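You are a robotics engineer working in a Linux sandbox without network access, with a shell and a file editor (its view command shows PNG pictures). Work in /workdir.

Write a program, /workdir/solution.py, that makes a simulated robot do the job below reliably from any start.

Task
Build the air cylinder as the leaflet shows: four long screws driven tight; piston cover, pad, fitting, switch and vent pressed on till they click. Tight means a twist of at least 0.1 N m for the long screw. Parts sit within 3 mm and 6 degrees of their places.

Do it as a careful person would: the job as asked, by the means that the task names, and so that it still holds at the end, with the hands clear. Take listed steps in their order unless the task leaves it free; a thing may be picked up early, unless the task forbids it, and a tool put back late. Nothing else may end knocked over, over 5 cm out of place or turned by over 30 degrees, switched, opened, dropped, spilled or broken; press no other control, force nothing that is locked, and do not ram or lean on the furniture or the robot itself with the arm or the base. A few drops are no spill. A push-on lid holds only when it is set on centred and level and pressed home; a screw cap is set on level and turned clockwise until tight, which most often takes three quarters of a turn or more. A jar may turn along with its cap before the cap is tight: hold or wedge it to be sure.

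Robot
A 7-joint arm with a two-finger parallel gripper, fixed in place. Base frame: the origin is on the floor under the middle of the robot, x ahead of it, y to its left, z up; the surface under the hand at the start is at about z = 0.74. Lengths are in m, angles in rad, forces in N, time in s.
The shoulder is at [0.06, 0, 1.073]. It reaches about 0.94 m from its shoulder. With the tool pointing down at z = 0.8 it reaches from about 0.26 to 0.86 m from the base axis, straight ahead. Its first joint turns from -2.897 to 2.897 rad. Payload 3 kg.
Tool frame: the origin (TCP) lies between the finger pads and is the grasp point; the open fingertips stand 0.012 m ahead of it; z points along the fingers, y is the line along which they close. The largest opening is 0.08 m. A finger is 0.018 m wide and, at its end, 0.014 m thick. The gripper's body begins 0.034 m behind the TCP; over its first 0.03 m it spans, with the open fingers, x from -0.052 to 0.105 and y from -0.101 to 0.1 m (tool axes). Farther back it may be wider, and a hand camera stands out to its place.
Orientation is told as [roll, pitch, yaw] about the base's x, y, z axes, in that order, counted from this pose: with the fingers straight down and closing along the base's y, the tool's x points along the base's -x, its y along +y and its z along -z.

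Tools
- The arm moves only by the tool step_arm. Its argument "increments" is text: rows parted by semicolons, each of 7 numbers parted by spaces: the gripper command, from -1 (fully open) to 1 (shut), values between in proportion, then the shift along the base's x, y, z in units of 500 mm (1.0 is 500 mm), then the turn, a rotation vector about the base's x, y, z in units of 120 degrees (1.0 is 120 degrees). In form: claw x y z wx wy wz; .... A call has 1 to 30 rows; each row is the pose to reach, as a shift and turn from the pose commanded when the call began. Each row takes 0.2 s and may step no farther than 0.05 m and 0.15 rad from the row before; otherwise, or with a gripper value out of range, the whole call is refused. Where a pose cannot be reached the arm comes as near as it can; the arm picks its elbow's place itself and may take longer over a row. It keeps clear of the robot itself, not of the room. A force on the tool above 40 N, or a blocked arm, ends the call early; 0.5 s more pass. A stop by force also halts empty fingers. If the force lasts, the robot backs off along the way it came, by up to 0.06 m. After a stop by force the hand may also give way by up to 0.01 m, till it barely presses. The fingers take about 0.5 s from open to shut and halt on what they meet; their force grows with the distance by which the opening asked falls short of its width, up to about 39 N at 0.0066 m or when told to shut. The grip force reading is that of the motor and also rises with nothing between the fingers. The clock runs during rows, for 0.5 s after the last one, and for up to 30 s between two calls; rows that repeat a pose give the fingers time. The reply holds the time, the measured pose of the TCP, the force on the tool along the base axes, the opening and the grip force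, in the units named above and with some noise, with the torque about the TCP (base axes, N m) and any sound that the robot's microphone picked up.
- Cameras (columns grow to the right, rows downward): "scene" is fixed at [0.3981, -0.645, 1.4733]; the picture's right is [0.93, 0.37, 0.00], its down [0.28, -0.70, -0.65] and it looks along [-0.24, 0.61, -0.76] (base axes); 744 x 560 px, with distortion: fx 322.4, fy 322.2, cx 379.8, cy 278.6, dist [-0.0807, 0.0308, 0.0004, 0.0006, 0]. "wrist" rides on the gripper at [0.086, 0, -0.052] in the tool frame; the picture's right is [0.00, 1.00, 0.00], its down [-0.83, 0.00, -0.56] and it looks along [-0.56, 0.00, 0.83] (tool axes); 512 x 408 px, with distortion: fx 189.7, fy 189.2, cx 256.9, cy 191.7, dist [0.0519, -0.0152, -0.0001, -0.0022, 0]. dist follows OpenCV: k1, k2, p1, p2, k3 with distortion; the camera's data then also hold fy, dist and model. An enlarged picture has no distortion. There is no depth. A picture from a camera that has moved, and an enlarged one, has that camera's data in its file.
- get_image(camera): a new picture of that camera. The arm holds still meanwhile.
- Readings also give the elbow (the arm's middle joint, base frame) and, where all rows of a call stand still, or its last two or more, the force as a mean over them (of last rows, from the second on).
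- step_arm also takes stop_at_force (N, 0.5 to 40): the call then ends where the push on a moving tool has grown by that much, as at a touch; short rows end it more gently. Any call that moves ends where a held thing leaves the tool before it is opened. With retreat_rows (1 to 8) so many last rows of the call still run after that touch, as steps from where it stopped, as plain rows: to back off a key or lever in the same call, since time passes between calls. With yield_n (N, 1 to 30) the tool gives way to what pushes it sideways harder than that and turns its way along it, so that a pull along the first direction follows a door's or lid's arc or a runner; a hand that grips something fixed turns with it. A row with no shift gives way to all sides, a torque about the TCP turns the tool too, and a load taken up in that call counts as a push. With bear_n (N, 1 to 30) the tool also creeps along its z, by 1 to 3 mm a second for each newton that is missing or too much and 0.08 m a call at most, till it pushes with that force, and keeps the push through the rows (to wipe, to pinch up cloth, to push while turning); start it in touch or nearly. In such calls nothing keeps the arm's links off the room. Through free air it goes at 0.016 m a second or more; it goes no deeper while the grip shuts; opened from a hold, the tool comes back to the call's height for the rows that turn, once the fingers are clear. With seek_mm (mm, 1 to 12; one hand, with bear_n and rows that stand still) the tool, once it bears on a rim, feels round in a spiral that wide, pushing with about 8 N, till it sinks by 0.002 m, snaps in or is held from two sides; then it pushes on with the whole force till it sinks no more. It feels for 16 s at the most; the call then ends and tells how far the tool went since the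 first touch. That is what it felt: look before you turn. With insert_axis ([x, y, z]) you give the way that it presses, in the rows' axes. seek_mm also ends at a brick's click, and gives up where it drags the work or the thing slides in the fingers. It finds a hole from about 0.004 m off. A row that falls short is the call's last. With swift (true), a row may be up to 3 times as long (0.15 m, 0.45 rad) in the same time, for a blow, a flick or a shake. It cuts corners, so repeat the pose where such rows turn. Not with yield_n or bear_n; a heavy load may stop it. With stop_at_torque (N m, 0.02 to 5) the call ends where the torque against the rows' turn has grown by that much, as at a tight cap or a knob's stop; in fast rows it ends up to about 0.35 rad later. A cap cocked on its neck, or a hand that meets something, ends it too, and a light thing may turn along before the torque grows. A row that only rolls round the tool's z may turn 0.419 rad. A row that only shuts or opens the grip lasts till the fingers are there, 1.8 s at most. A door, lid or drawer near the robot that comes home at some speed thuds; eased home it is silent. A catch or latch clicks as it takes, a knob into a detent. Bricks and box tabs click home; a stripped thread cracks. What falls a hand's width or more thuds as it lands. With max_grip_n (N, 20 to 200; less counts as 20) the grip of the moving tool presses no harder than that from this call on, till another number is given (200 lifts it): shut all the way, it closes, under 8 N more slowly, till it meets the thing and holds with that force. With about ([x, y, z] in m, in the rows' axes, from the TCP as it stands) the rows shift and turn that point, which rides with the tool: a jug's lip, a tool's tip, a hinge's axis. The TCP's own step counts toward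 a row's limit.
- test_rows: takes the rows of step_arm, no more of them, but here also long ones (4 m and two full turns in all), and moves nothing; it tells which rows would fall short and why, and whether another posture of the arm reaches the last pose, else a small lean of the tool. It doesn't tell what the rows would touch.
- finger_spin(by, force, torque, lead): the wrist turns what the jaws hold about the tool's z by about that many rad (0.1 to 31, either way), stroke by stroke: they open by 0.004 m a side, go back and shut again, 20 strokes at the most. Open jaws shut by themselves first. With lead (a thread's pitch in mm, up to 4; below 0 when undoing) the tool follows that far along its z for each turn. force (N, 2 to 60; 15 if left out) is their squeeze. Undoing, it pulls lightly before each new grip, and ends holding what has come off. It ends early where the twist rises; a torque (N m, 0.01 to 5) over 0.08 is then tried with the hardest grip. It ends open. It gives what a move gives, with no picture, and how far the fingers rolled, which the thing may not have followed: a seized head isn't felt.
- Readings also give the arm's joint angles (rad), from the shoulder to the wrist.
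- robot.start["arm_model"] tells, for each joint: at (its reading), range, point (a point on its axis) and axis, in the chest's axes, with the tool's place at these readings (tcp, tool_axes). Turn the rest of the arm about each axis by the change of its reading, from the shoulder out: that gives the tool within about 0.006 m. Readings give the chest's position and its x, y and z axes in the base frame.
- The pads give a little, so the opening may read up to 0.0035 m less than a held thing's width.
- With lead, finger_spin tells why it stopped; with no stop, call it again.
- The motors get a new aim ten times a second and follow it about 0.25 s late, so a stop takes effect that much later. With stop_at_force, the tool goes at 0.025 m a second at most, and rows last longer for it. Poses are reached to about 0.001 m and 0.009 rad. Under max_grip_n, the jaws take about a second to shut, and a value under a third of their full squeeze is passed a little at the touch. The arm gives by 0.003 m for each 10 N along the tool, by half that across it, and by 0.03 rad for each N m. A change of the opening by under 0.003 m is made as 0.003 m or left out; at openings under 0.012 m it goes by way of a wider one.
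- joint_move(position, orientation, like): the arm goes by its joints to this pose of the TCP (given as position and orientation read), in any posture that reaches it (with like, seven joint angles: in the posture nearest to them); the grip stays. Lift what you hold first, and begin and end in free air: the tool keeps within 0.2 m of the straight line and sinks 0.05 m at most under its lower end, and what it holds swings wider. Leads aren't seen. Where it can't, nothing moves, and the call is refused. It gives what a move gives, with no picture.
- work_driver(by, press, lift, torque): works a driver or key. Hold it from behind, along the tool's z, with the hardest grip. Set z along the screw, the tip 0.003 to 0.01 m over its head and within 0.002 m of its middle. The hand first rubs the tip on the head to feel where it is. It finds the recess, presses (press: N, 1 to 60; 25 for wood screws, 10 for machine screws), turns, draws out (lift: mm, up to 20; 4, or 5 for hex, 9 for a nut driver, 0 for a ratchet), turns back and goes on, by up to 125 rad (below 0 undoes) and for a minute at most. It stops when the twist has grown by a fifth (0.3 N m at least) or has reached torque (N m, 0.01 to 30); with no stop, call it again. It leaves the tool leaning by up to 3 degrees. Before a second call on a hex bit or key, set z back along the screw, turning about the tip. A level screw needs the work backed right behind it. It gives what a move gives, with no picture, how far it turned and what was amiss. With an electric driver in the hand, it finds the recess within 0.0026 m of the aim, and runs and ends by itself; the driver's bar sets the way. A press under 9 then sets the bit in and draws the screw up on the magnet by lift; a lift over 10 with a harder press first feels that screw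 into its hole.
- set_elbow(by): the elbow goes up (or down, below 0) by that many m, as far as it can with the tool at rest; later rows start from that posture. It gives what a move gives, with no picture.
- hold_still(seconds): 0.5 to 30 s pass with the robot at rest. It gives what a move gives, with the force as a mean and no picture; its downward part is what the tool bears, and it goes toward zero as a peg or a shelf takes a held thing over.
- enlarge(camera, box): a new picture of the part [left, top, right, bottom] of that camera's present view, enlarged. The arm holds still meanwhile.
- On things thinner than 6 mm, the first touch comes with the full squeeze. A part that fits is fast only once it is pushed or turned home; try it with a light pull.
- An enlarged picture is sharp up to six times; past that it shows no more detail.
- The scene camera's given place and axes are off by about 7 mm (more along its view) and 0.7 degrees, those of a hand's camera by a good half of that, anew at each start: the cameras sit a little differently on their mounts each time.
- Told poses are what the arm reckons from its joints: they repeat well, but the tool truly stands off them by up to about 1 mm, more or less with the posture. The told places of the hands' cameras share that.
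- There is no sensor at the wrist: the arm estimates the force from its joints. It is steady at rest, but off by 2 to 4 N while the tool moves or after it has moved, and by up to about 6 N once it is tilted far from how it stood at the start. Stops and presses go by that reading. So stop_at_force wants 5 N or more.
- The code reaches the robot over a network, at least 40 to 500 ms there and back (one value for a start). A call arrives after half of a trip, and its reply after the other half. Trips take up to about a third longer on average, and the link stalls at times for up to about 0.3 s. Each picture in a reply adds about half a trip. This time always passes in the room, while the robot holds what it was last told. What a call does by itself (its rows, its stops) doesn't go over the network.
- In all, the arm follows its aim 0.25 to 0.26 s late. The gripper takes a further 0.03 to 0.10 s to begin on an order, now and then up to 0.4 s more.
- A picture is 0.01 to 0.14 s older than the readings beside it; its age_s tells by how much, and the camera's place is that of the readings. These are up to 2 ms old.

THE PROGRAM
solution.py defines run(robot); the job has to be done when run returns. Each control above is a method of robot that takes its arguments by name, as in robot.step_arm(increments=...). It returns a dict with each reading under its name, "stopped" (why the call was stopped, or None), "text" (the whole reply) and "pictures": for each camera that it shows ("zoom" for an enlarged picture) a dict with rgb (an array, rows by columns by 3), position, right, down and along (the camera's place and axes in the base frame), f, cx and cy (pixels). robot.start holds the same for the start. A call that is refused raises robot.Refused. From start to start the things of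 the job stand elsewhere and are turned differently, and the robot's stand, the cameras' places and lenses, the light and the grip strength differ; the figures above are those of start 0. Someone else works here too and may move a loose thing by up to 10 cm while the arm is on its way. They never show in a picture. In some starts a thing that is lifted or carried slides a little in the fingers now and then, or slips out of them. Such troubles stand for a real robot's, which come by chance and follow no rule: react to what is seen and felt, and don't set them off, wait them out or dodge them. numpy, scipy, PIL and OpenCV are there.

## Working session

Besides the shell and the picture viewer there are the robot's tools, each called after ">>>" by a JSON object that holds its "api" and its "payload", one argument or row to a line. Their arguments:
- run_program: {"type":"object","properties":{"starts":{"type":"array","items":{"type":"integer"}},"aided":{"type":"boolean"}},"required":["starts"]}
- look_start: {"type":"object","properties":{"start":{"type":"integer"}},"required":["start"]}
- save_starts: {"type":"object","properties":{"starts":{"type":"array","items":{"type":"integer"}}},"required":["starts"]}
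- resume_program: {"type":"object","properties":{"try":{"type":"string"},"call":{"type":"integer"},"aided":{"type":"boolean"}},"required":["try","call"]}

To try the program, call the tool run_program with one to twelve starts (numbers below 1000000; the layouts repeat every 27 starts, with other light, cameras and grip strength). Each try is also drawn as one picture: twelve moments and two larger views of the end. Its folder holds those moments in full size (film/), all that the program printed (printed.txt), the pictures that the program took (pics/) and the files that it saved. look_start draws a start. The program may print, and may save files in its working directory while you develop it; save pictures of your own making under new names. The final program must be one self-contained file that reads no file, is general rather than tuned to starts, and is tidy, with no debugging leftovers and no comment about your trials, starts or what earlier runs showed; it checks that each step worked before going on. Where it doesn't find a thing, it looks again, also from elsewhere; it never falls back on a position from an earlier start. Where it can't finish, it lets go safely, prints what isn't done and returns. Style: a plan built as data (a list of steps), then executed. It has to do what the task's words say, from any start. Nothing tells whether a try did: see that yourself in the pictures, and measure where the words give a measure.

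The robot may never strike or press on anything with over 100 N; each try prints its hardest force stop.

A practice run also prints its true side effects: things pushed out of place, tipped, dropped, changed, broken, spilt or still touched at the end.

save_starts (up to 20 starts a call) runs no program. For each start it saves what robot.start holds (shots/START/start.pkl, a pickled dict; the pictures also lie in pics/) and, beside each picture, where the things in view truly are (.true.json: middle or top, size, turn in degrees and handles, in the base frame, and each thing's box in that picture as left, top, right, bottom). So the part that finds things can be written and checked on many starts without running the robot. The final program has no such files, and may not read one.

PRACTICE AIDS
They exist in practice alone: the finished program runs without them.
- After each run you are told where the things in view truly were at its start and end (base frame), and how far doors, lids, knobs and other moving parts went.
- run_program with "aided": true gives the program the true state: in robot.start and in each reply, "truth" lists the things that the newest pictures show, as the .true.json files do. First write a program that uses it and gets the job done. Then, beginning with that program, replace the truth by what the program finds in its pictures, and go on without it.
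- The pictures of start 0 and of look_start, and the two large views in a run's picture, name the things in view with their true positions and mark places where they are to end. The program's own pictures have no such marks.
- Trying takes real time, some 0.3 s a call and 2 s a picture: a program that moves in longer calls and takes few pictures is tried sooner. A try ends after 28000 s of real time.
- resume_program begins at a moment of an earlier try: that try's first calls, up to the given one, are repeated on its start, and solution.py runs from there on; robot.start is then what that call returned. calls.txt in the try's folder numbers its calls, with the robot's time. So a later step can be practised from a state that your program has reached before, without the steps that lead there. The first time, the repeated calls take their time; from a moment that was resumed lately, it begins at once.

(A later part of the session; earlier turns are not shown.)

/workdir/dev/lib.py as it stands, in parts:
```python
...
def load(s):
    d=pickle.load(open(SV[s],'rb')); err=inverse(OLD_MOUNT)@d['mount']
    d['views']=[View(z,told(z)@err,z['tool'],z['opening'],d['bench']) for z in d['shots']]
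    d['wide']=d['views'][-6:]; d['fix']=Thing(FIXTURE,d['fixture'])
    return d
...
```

View /workdir/dev/ends056.png

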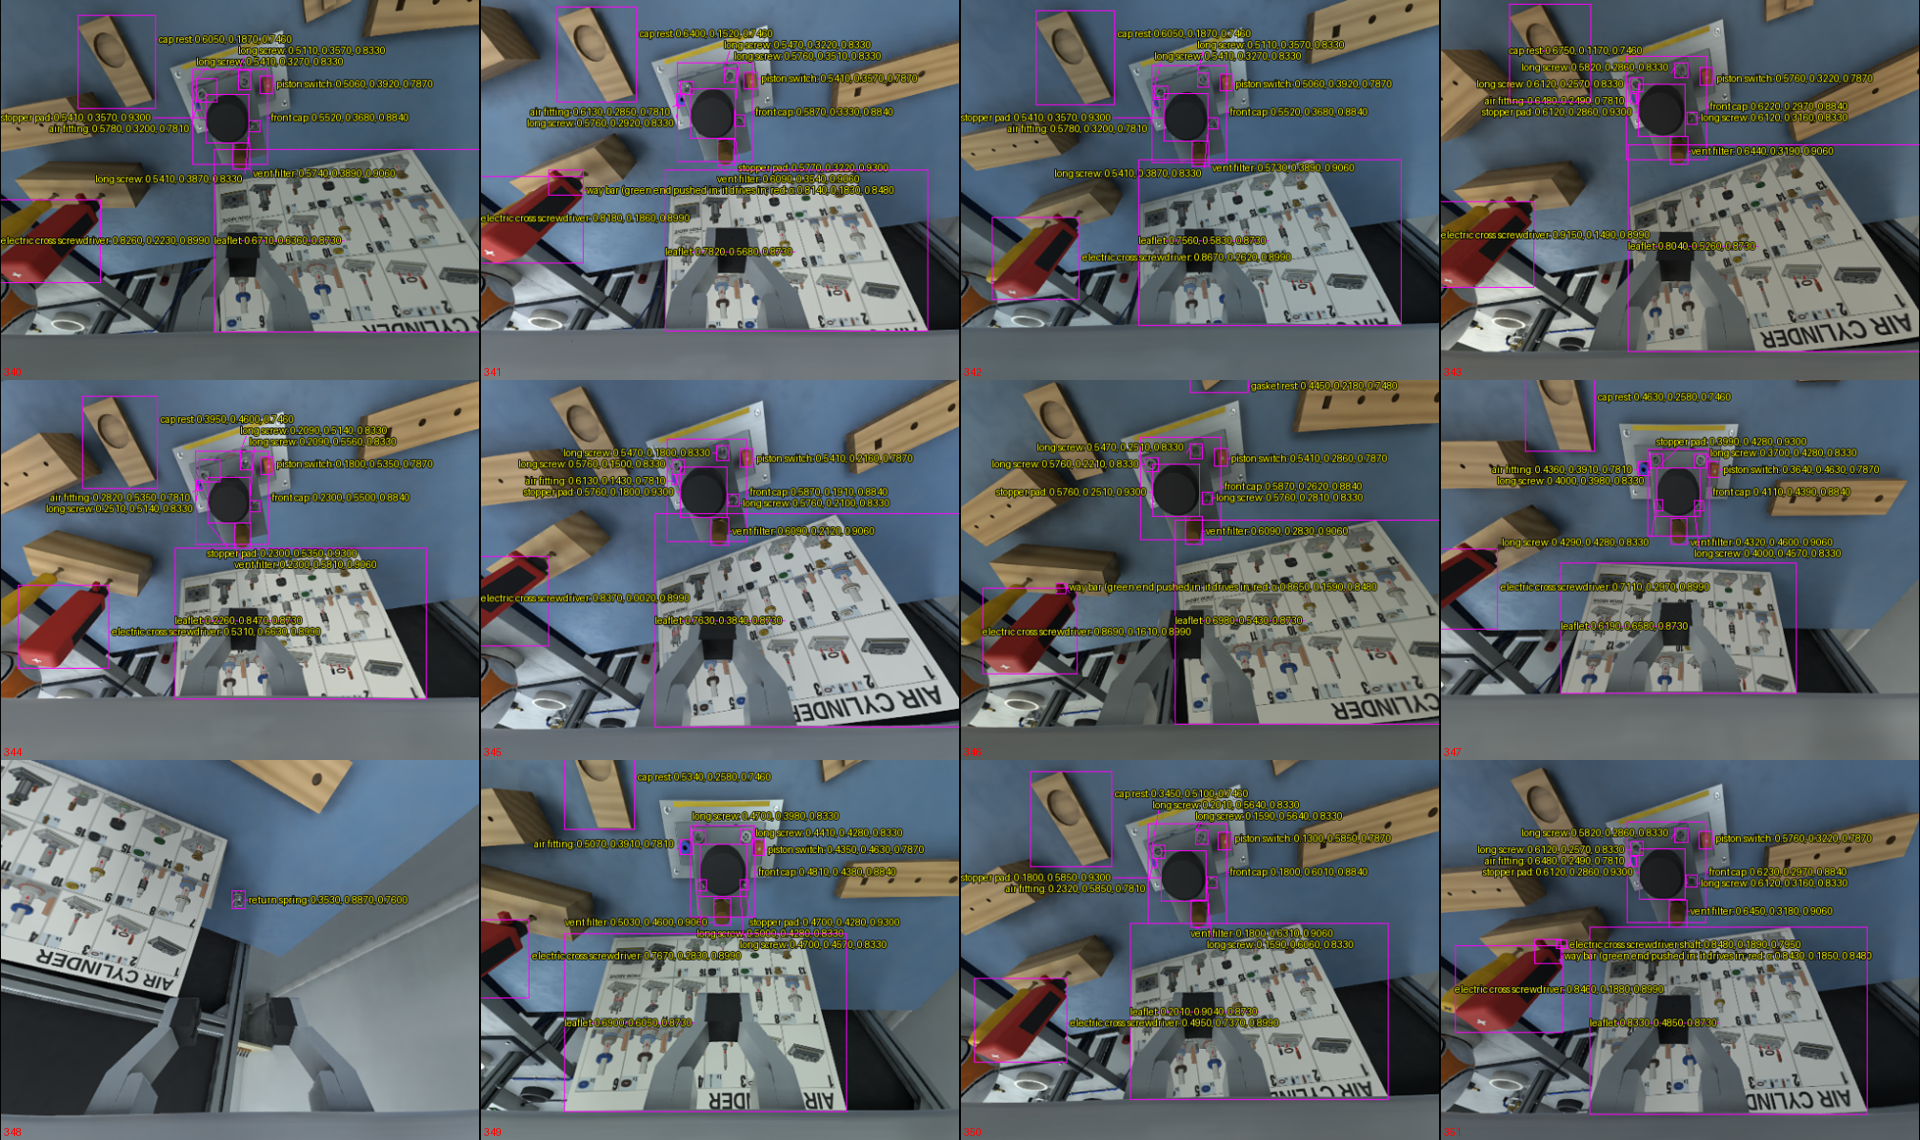

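View /workdir/dev/fit346.png

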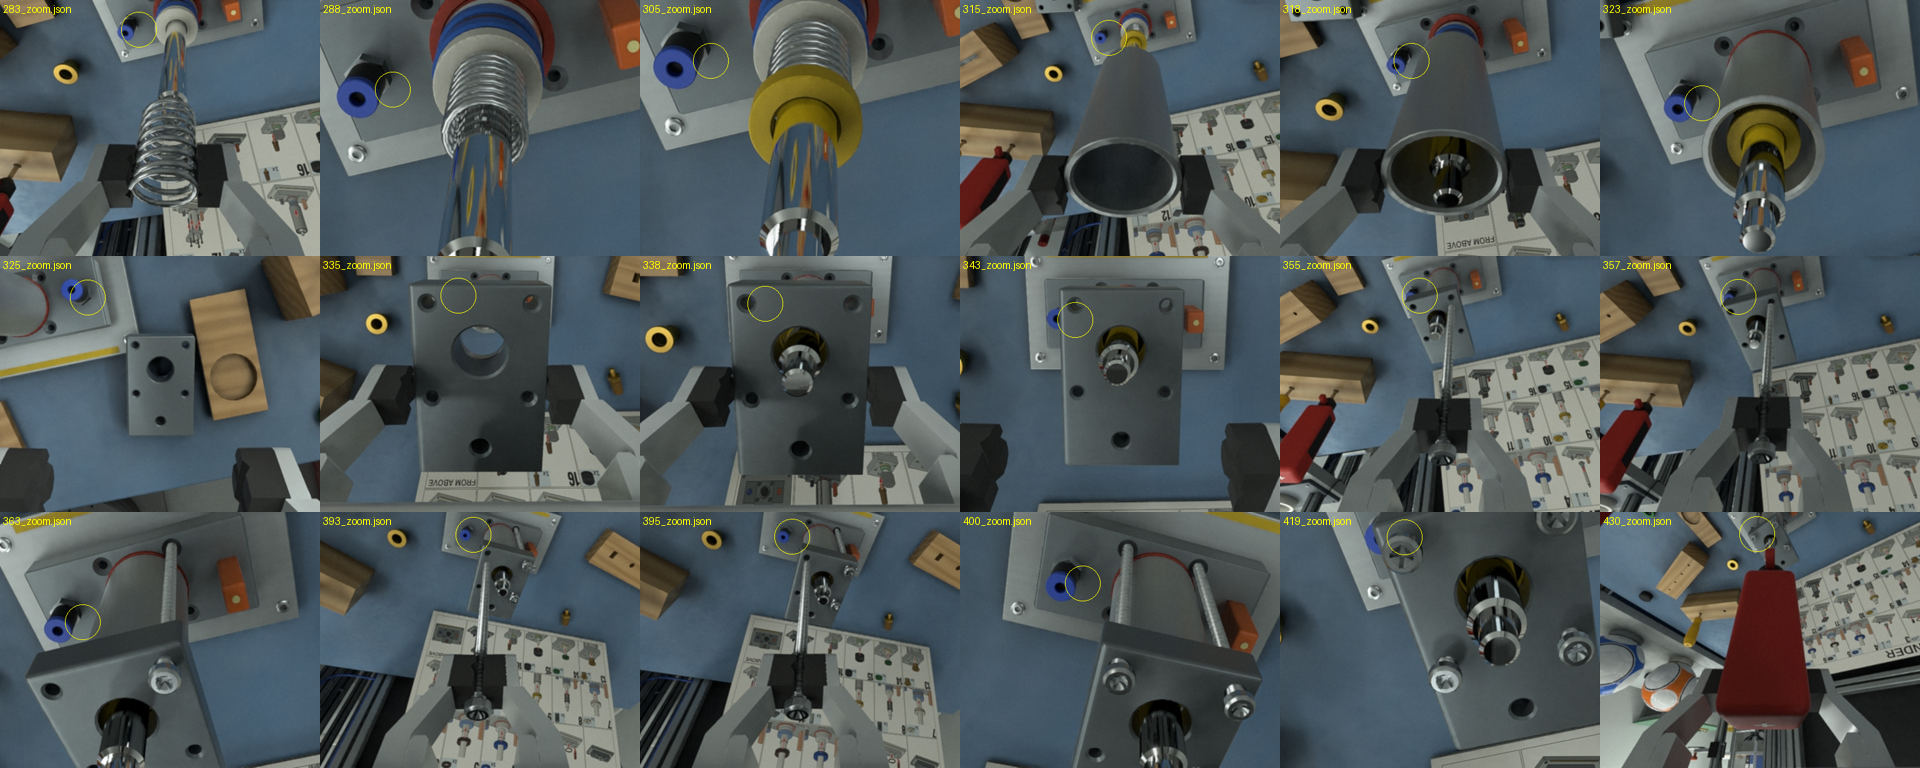

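View /workdir/runs/056_start342/film.png

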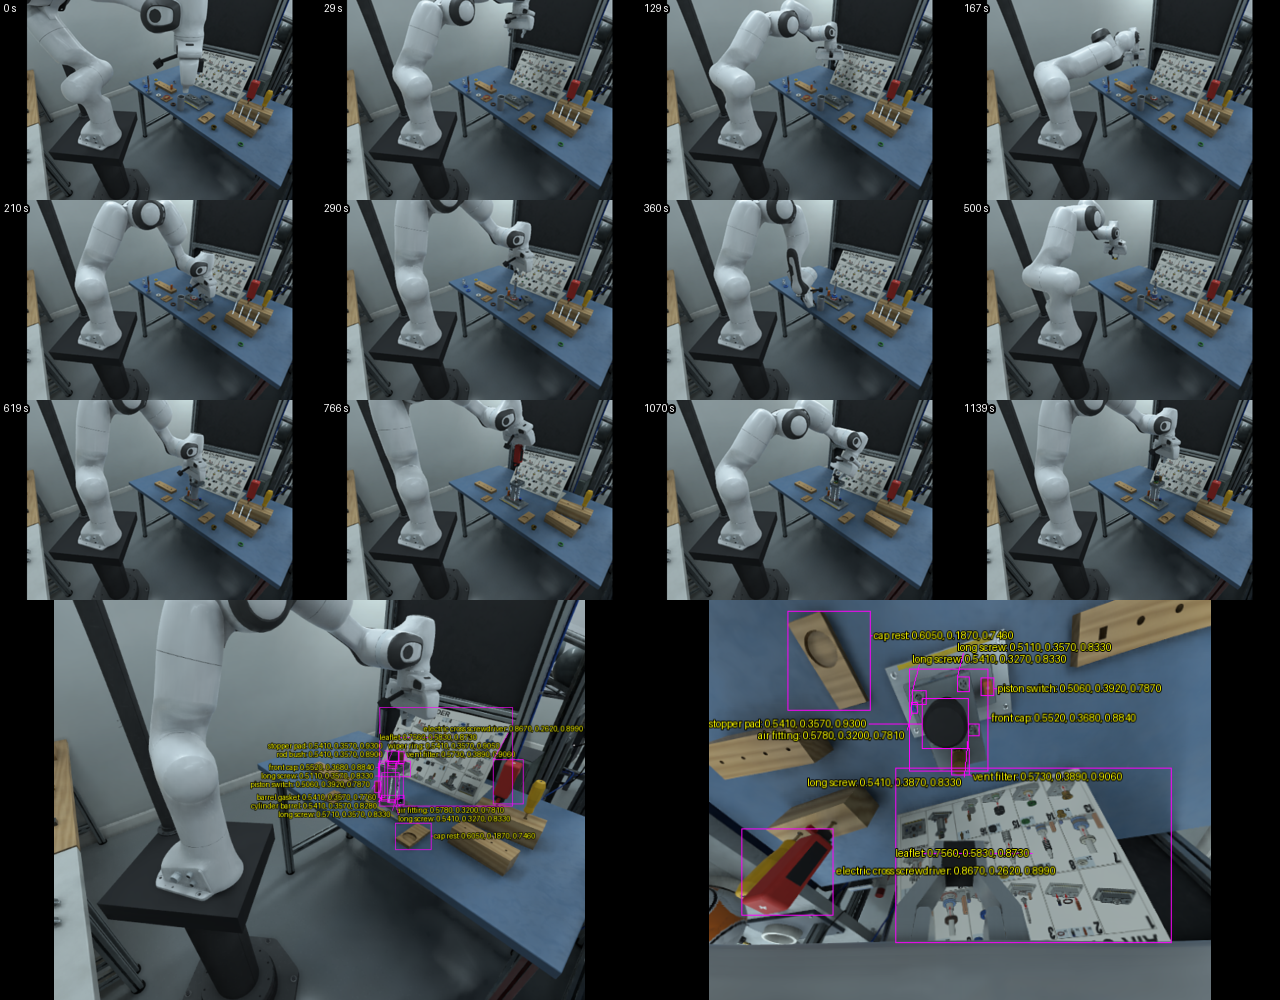

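```bash
cd /workdir; python3 - <<'EOF'
from PIL import Image, ImageDraw
import glob, json, os, numpy as np
C={340:(.541,.357),341:(.577,.322),342:(.541,.357),343:(.612,.286),344:(.23,.535),345:(.576,.18),346:(.576,.251),347:(.399,.428),349:(.47,.428),350:(.18,.586),351:(.612,.286)}
W=Image.new('RGB',(1920,1146))
for k,(s,c) in enumerate(C.items()):
    best=None
    for f in sorted(glob.glob(f'runs/056_start{s}/pics/*_zoom.json'),key=lambda f:int(os.path.basename(f).split('_')[0])):
        d=json.load(open(f)); v=np.r_[c,0.865]-np.array(d['position']); z=v@d['along']
        if z<=0 or d['f']/z<2500: continue
        u=d['cx']+d['f']*(v@d['right'])/z; w=d['cy']+d['f']*(v@d['down'])/z
        if not (100<u<410 and 60<w<350): continue
        hsv=np.array(Image.open(f[:-5]+'.png').convert('HSV')).astype(int)
        yellow=((abs(hsv[...,0]-36)<9)&(hsv[...,1]>150)&(hsv[...,2]>80)).sum(); blue=((abs(hsv[...,0]-158)<14)&(hsv[...,1]>170)).sum()
        if yellow>6000 and best is None: best=f
    if best:
        im=Image.open(best[:-5]+'.png').convert('RGB').resize((480,382)); ImageDraw.Draw(im).text((3,3),f'{s} {os.path.basename(best)}',fill='yellow'); W.paste(im,(k%4*480,k//4*382))
W.save('dev/inner056.png')
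EOF
cmp solution.py runs/056_start351/solution.py && echo same; awk 'length>120' solution.py | wc -l; grep -n -i "open(\|pickle\|truth\|NOTE\|start [0-9]\|trial\|debug\|todo\|import " solution.py; grep -n "Lost(" solution.py; head -20 solution.py
```

```text
same
0
7:from contextlib import suppress
8:from copy import copy
9:from dataclasses import dataclass, field, replace
10:from functools import cached_property, lru_cache
11:from heapq import heapify, heappop, heappush
12:from itertools import cycle, product
13:from operator import attrgetter, itemgetter
15:import cv2
16:import numpy as np
17:from scipy.optimize import least_squares
18:from scipy.spatial import cKDTree
19:from scipy.spatial.transform import Rotation
39:class Lost(Trouble):
1411:            raise Lost(kind)
2409:                return Lost(thing.kind)
"""Builds the air cylinder of the leaflet.

The wrist camera is calibrated on the fixture and the bench is surveyed. Every
part is then measured where it lies, gripped clear of its neighbours, measured
again in the fingers, set in its place and checked there.
"""
from contextlib import suppress
from copy import copy
from dataclasses import dataclass, field, replace
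from functools import cached_property, lru_cache
from heapq import heapify, heappop, heappush
from itertools import cycle, product
from operator import attrgetter, itemgetter

import cv2
import numpy as np
from scipy.optimize import least_squares
from scipy.spatial import cKDTree
from scipy.spatial.transform import Rotation
```

View /workdir/dev/inner056.png

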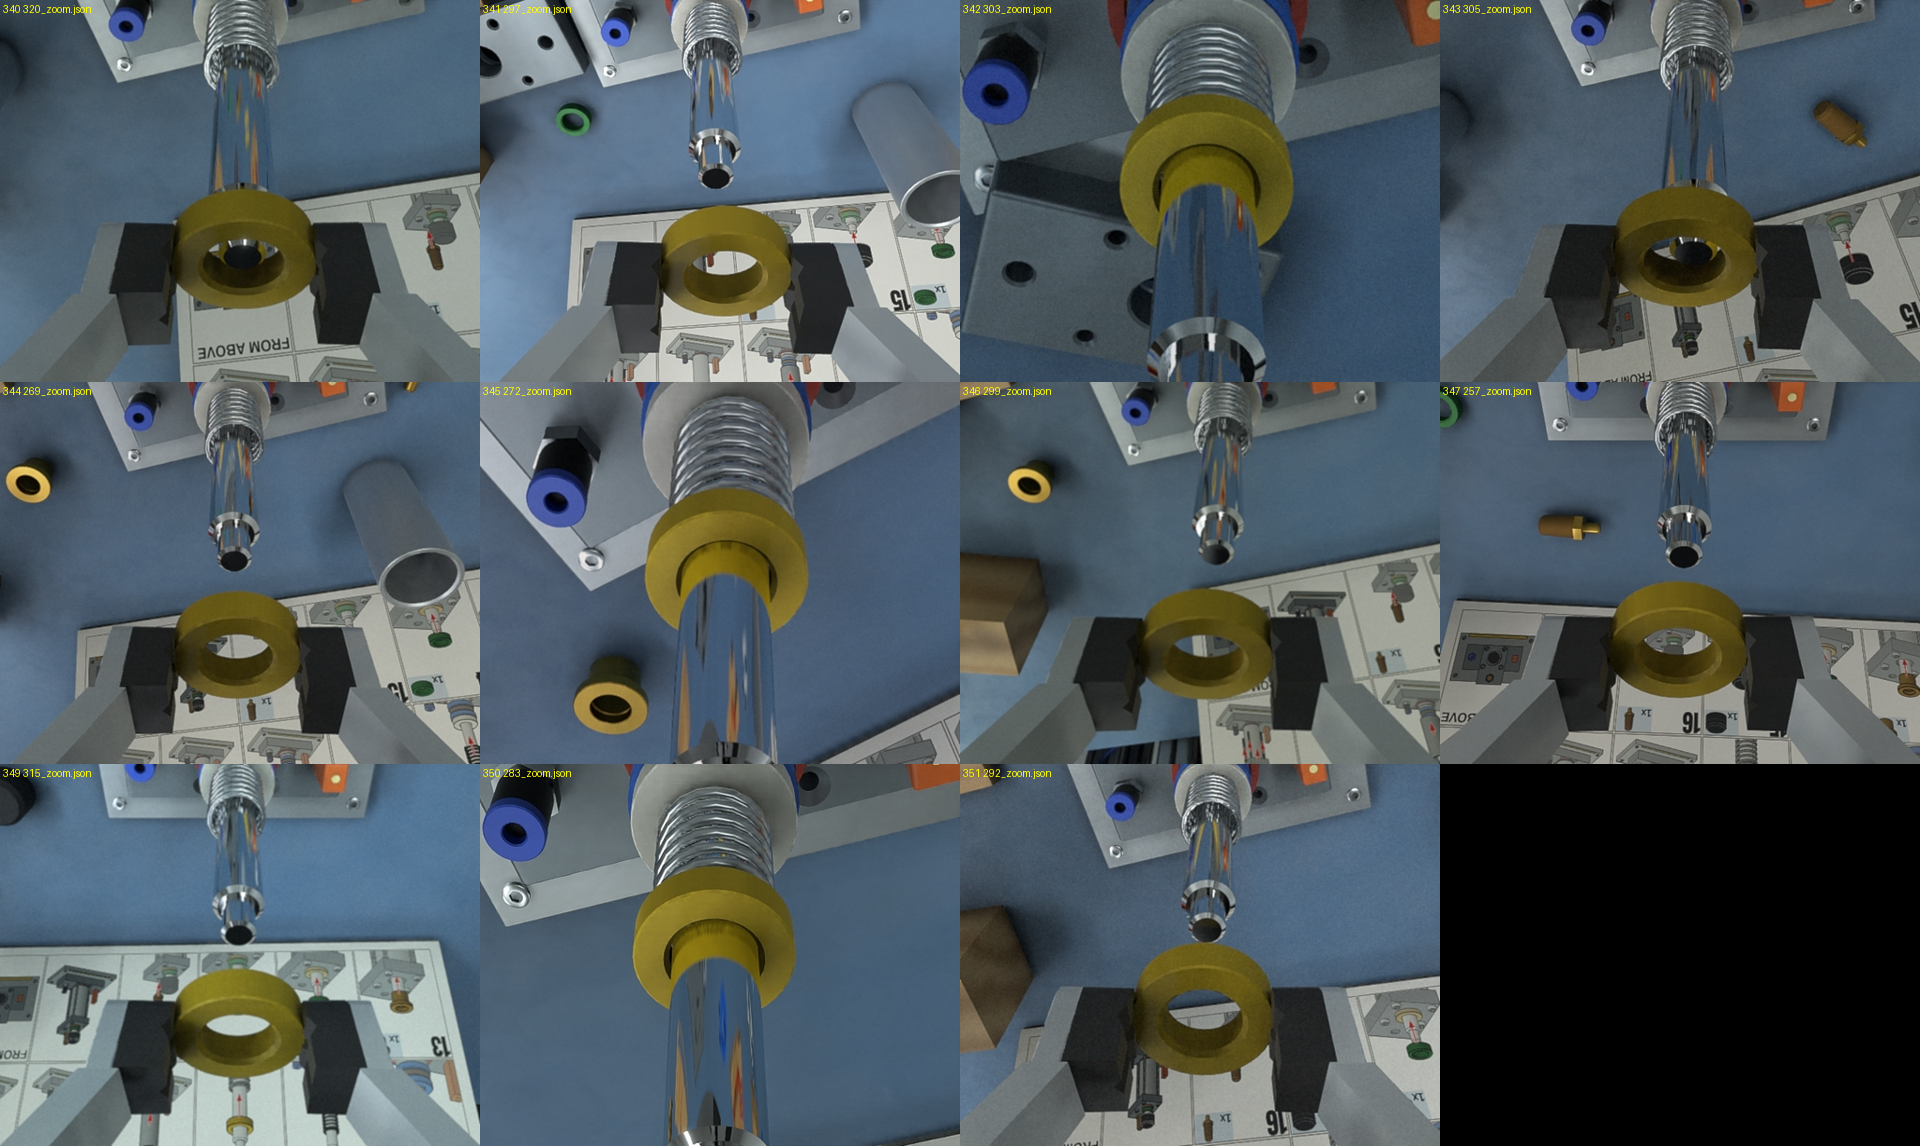

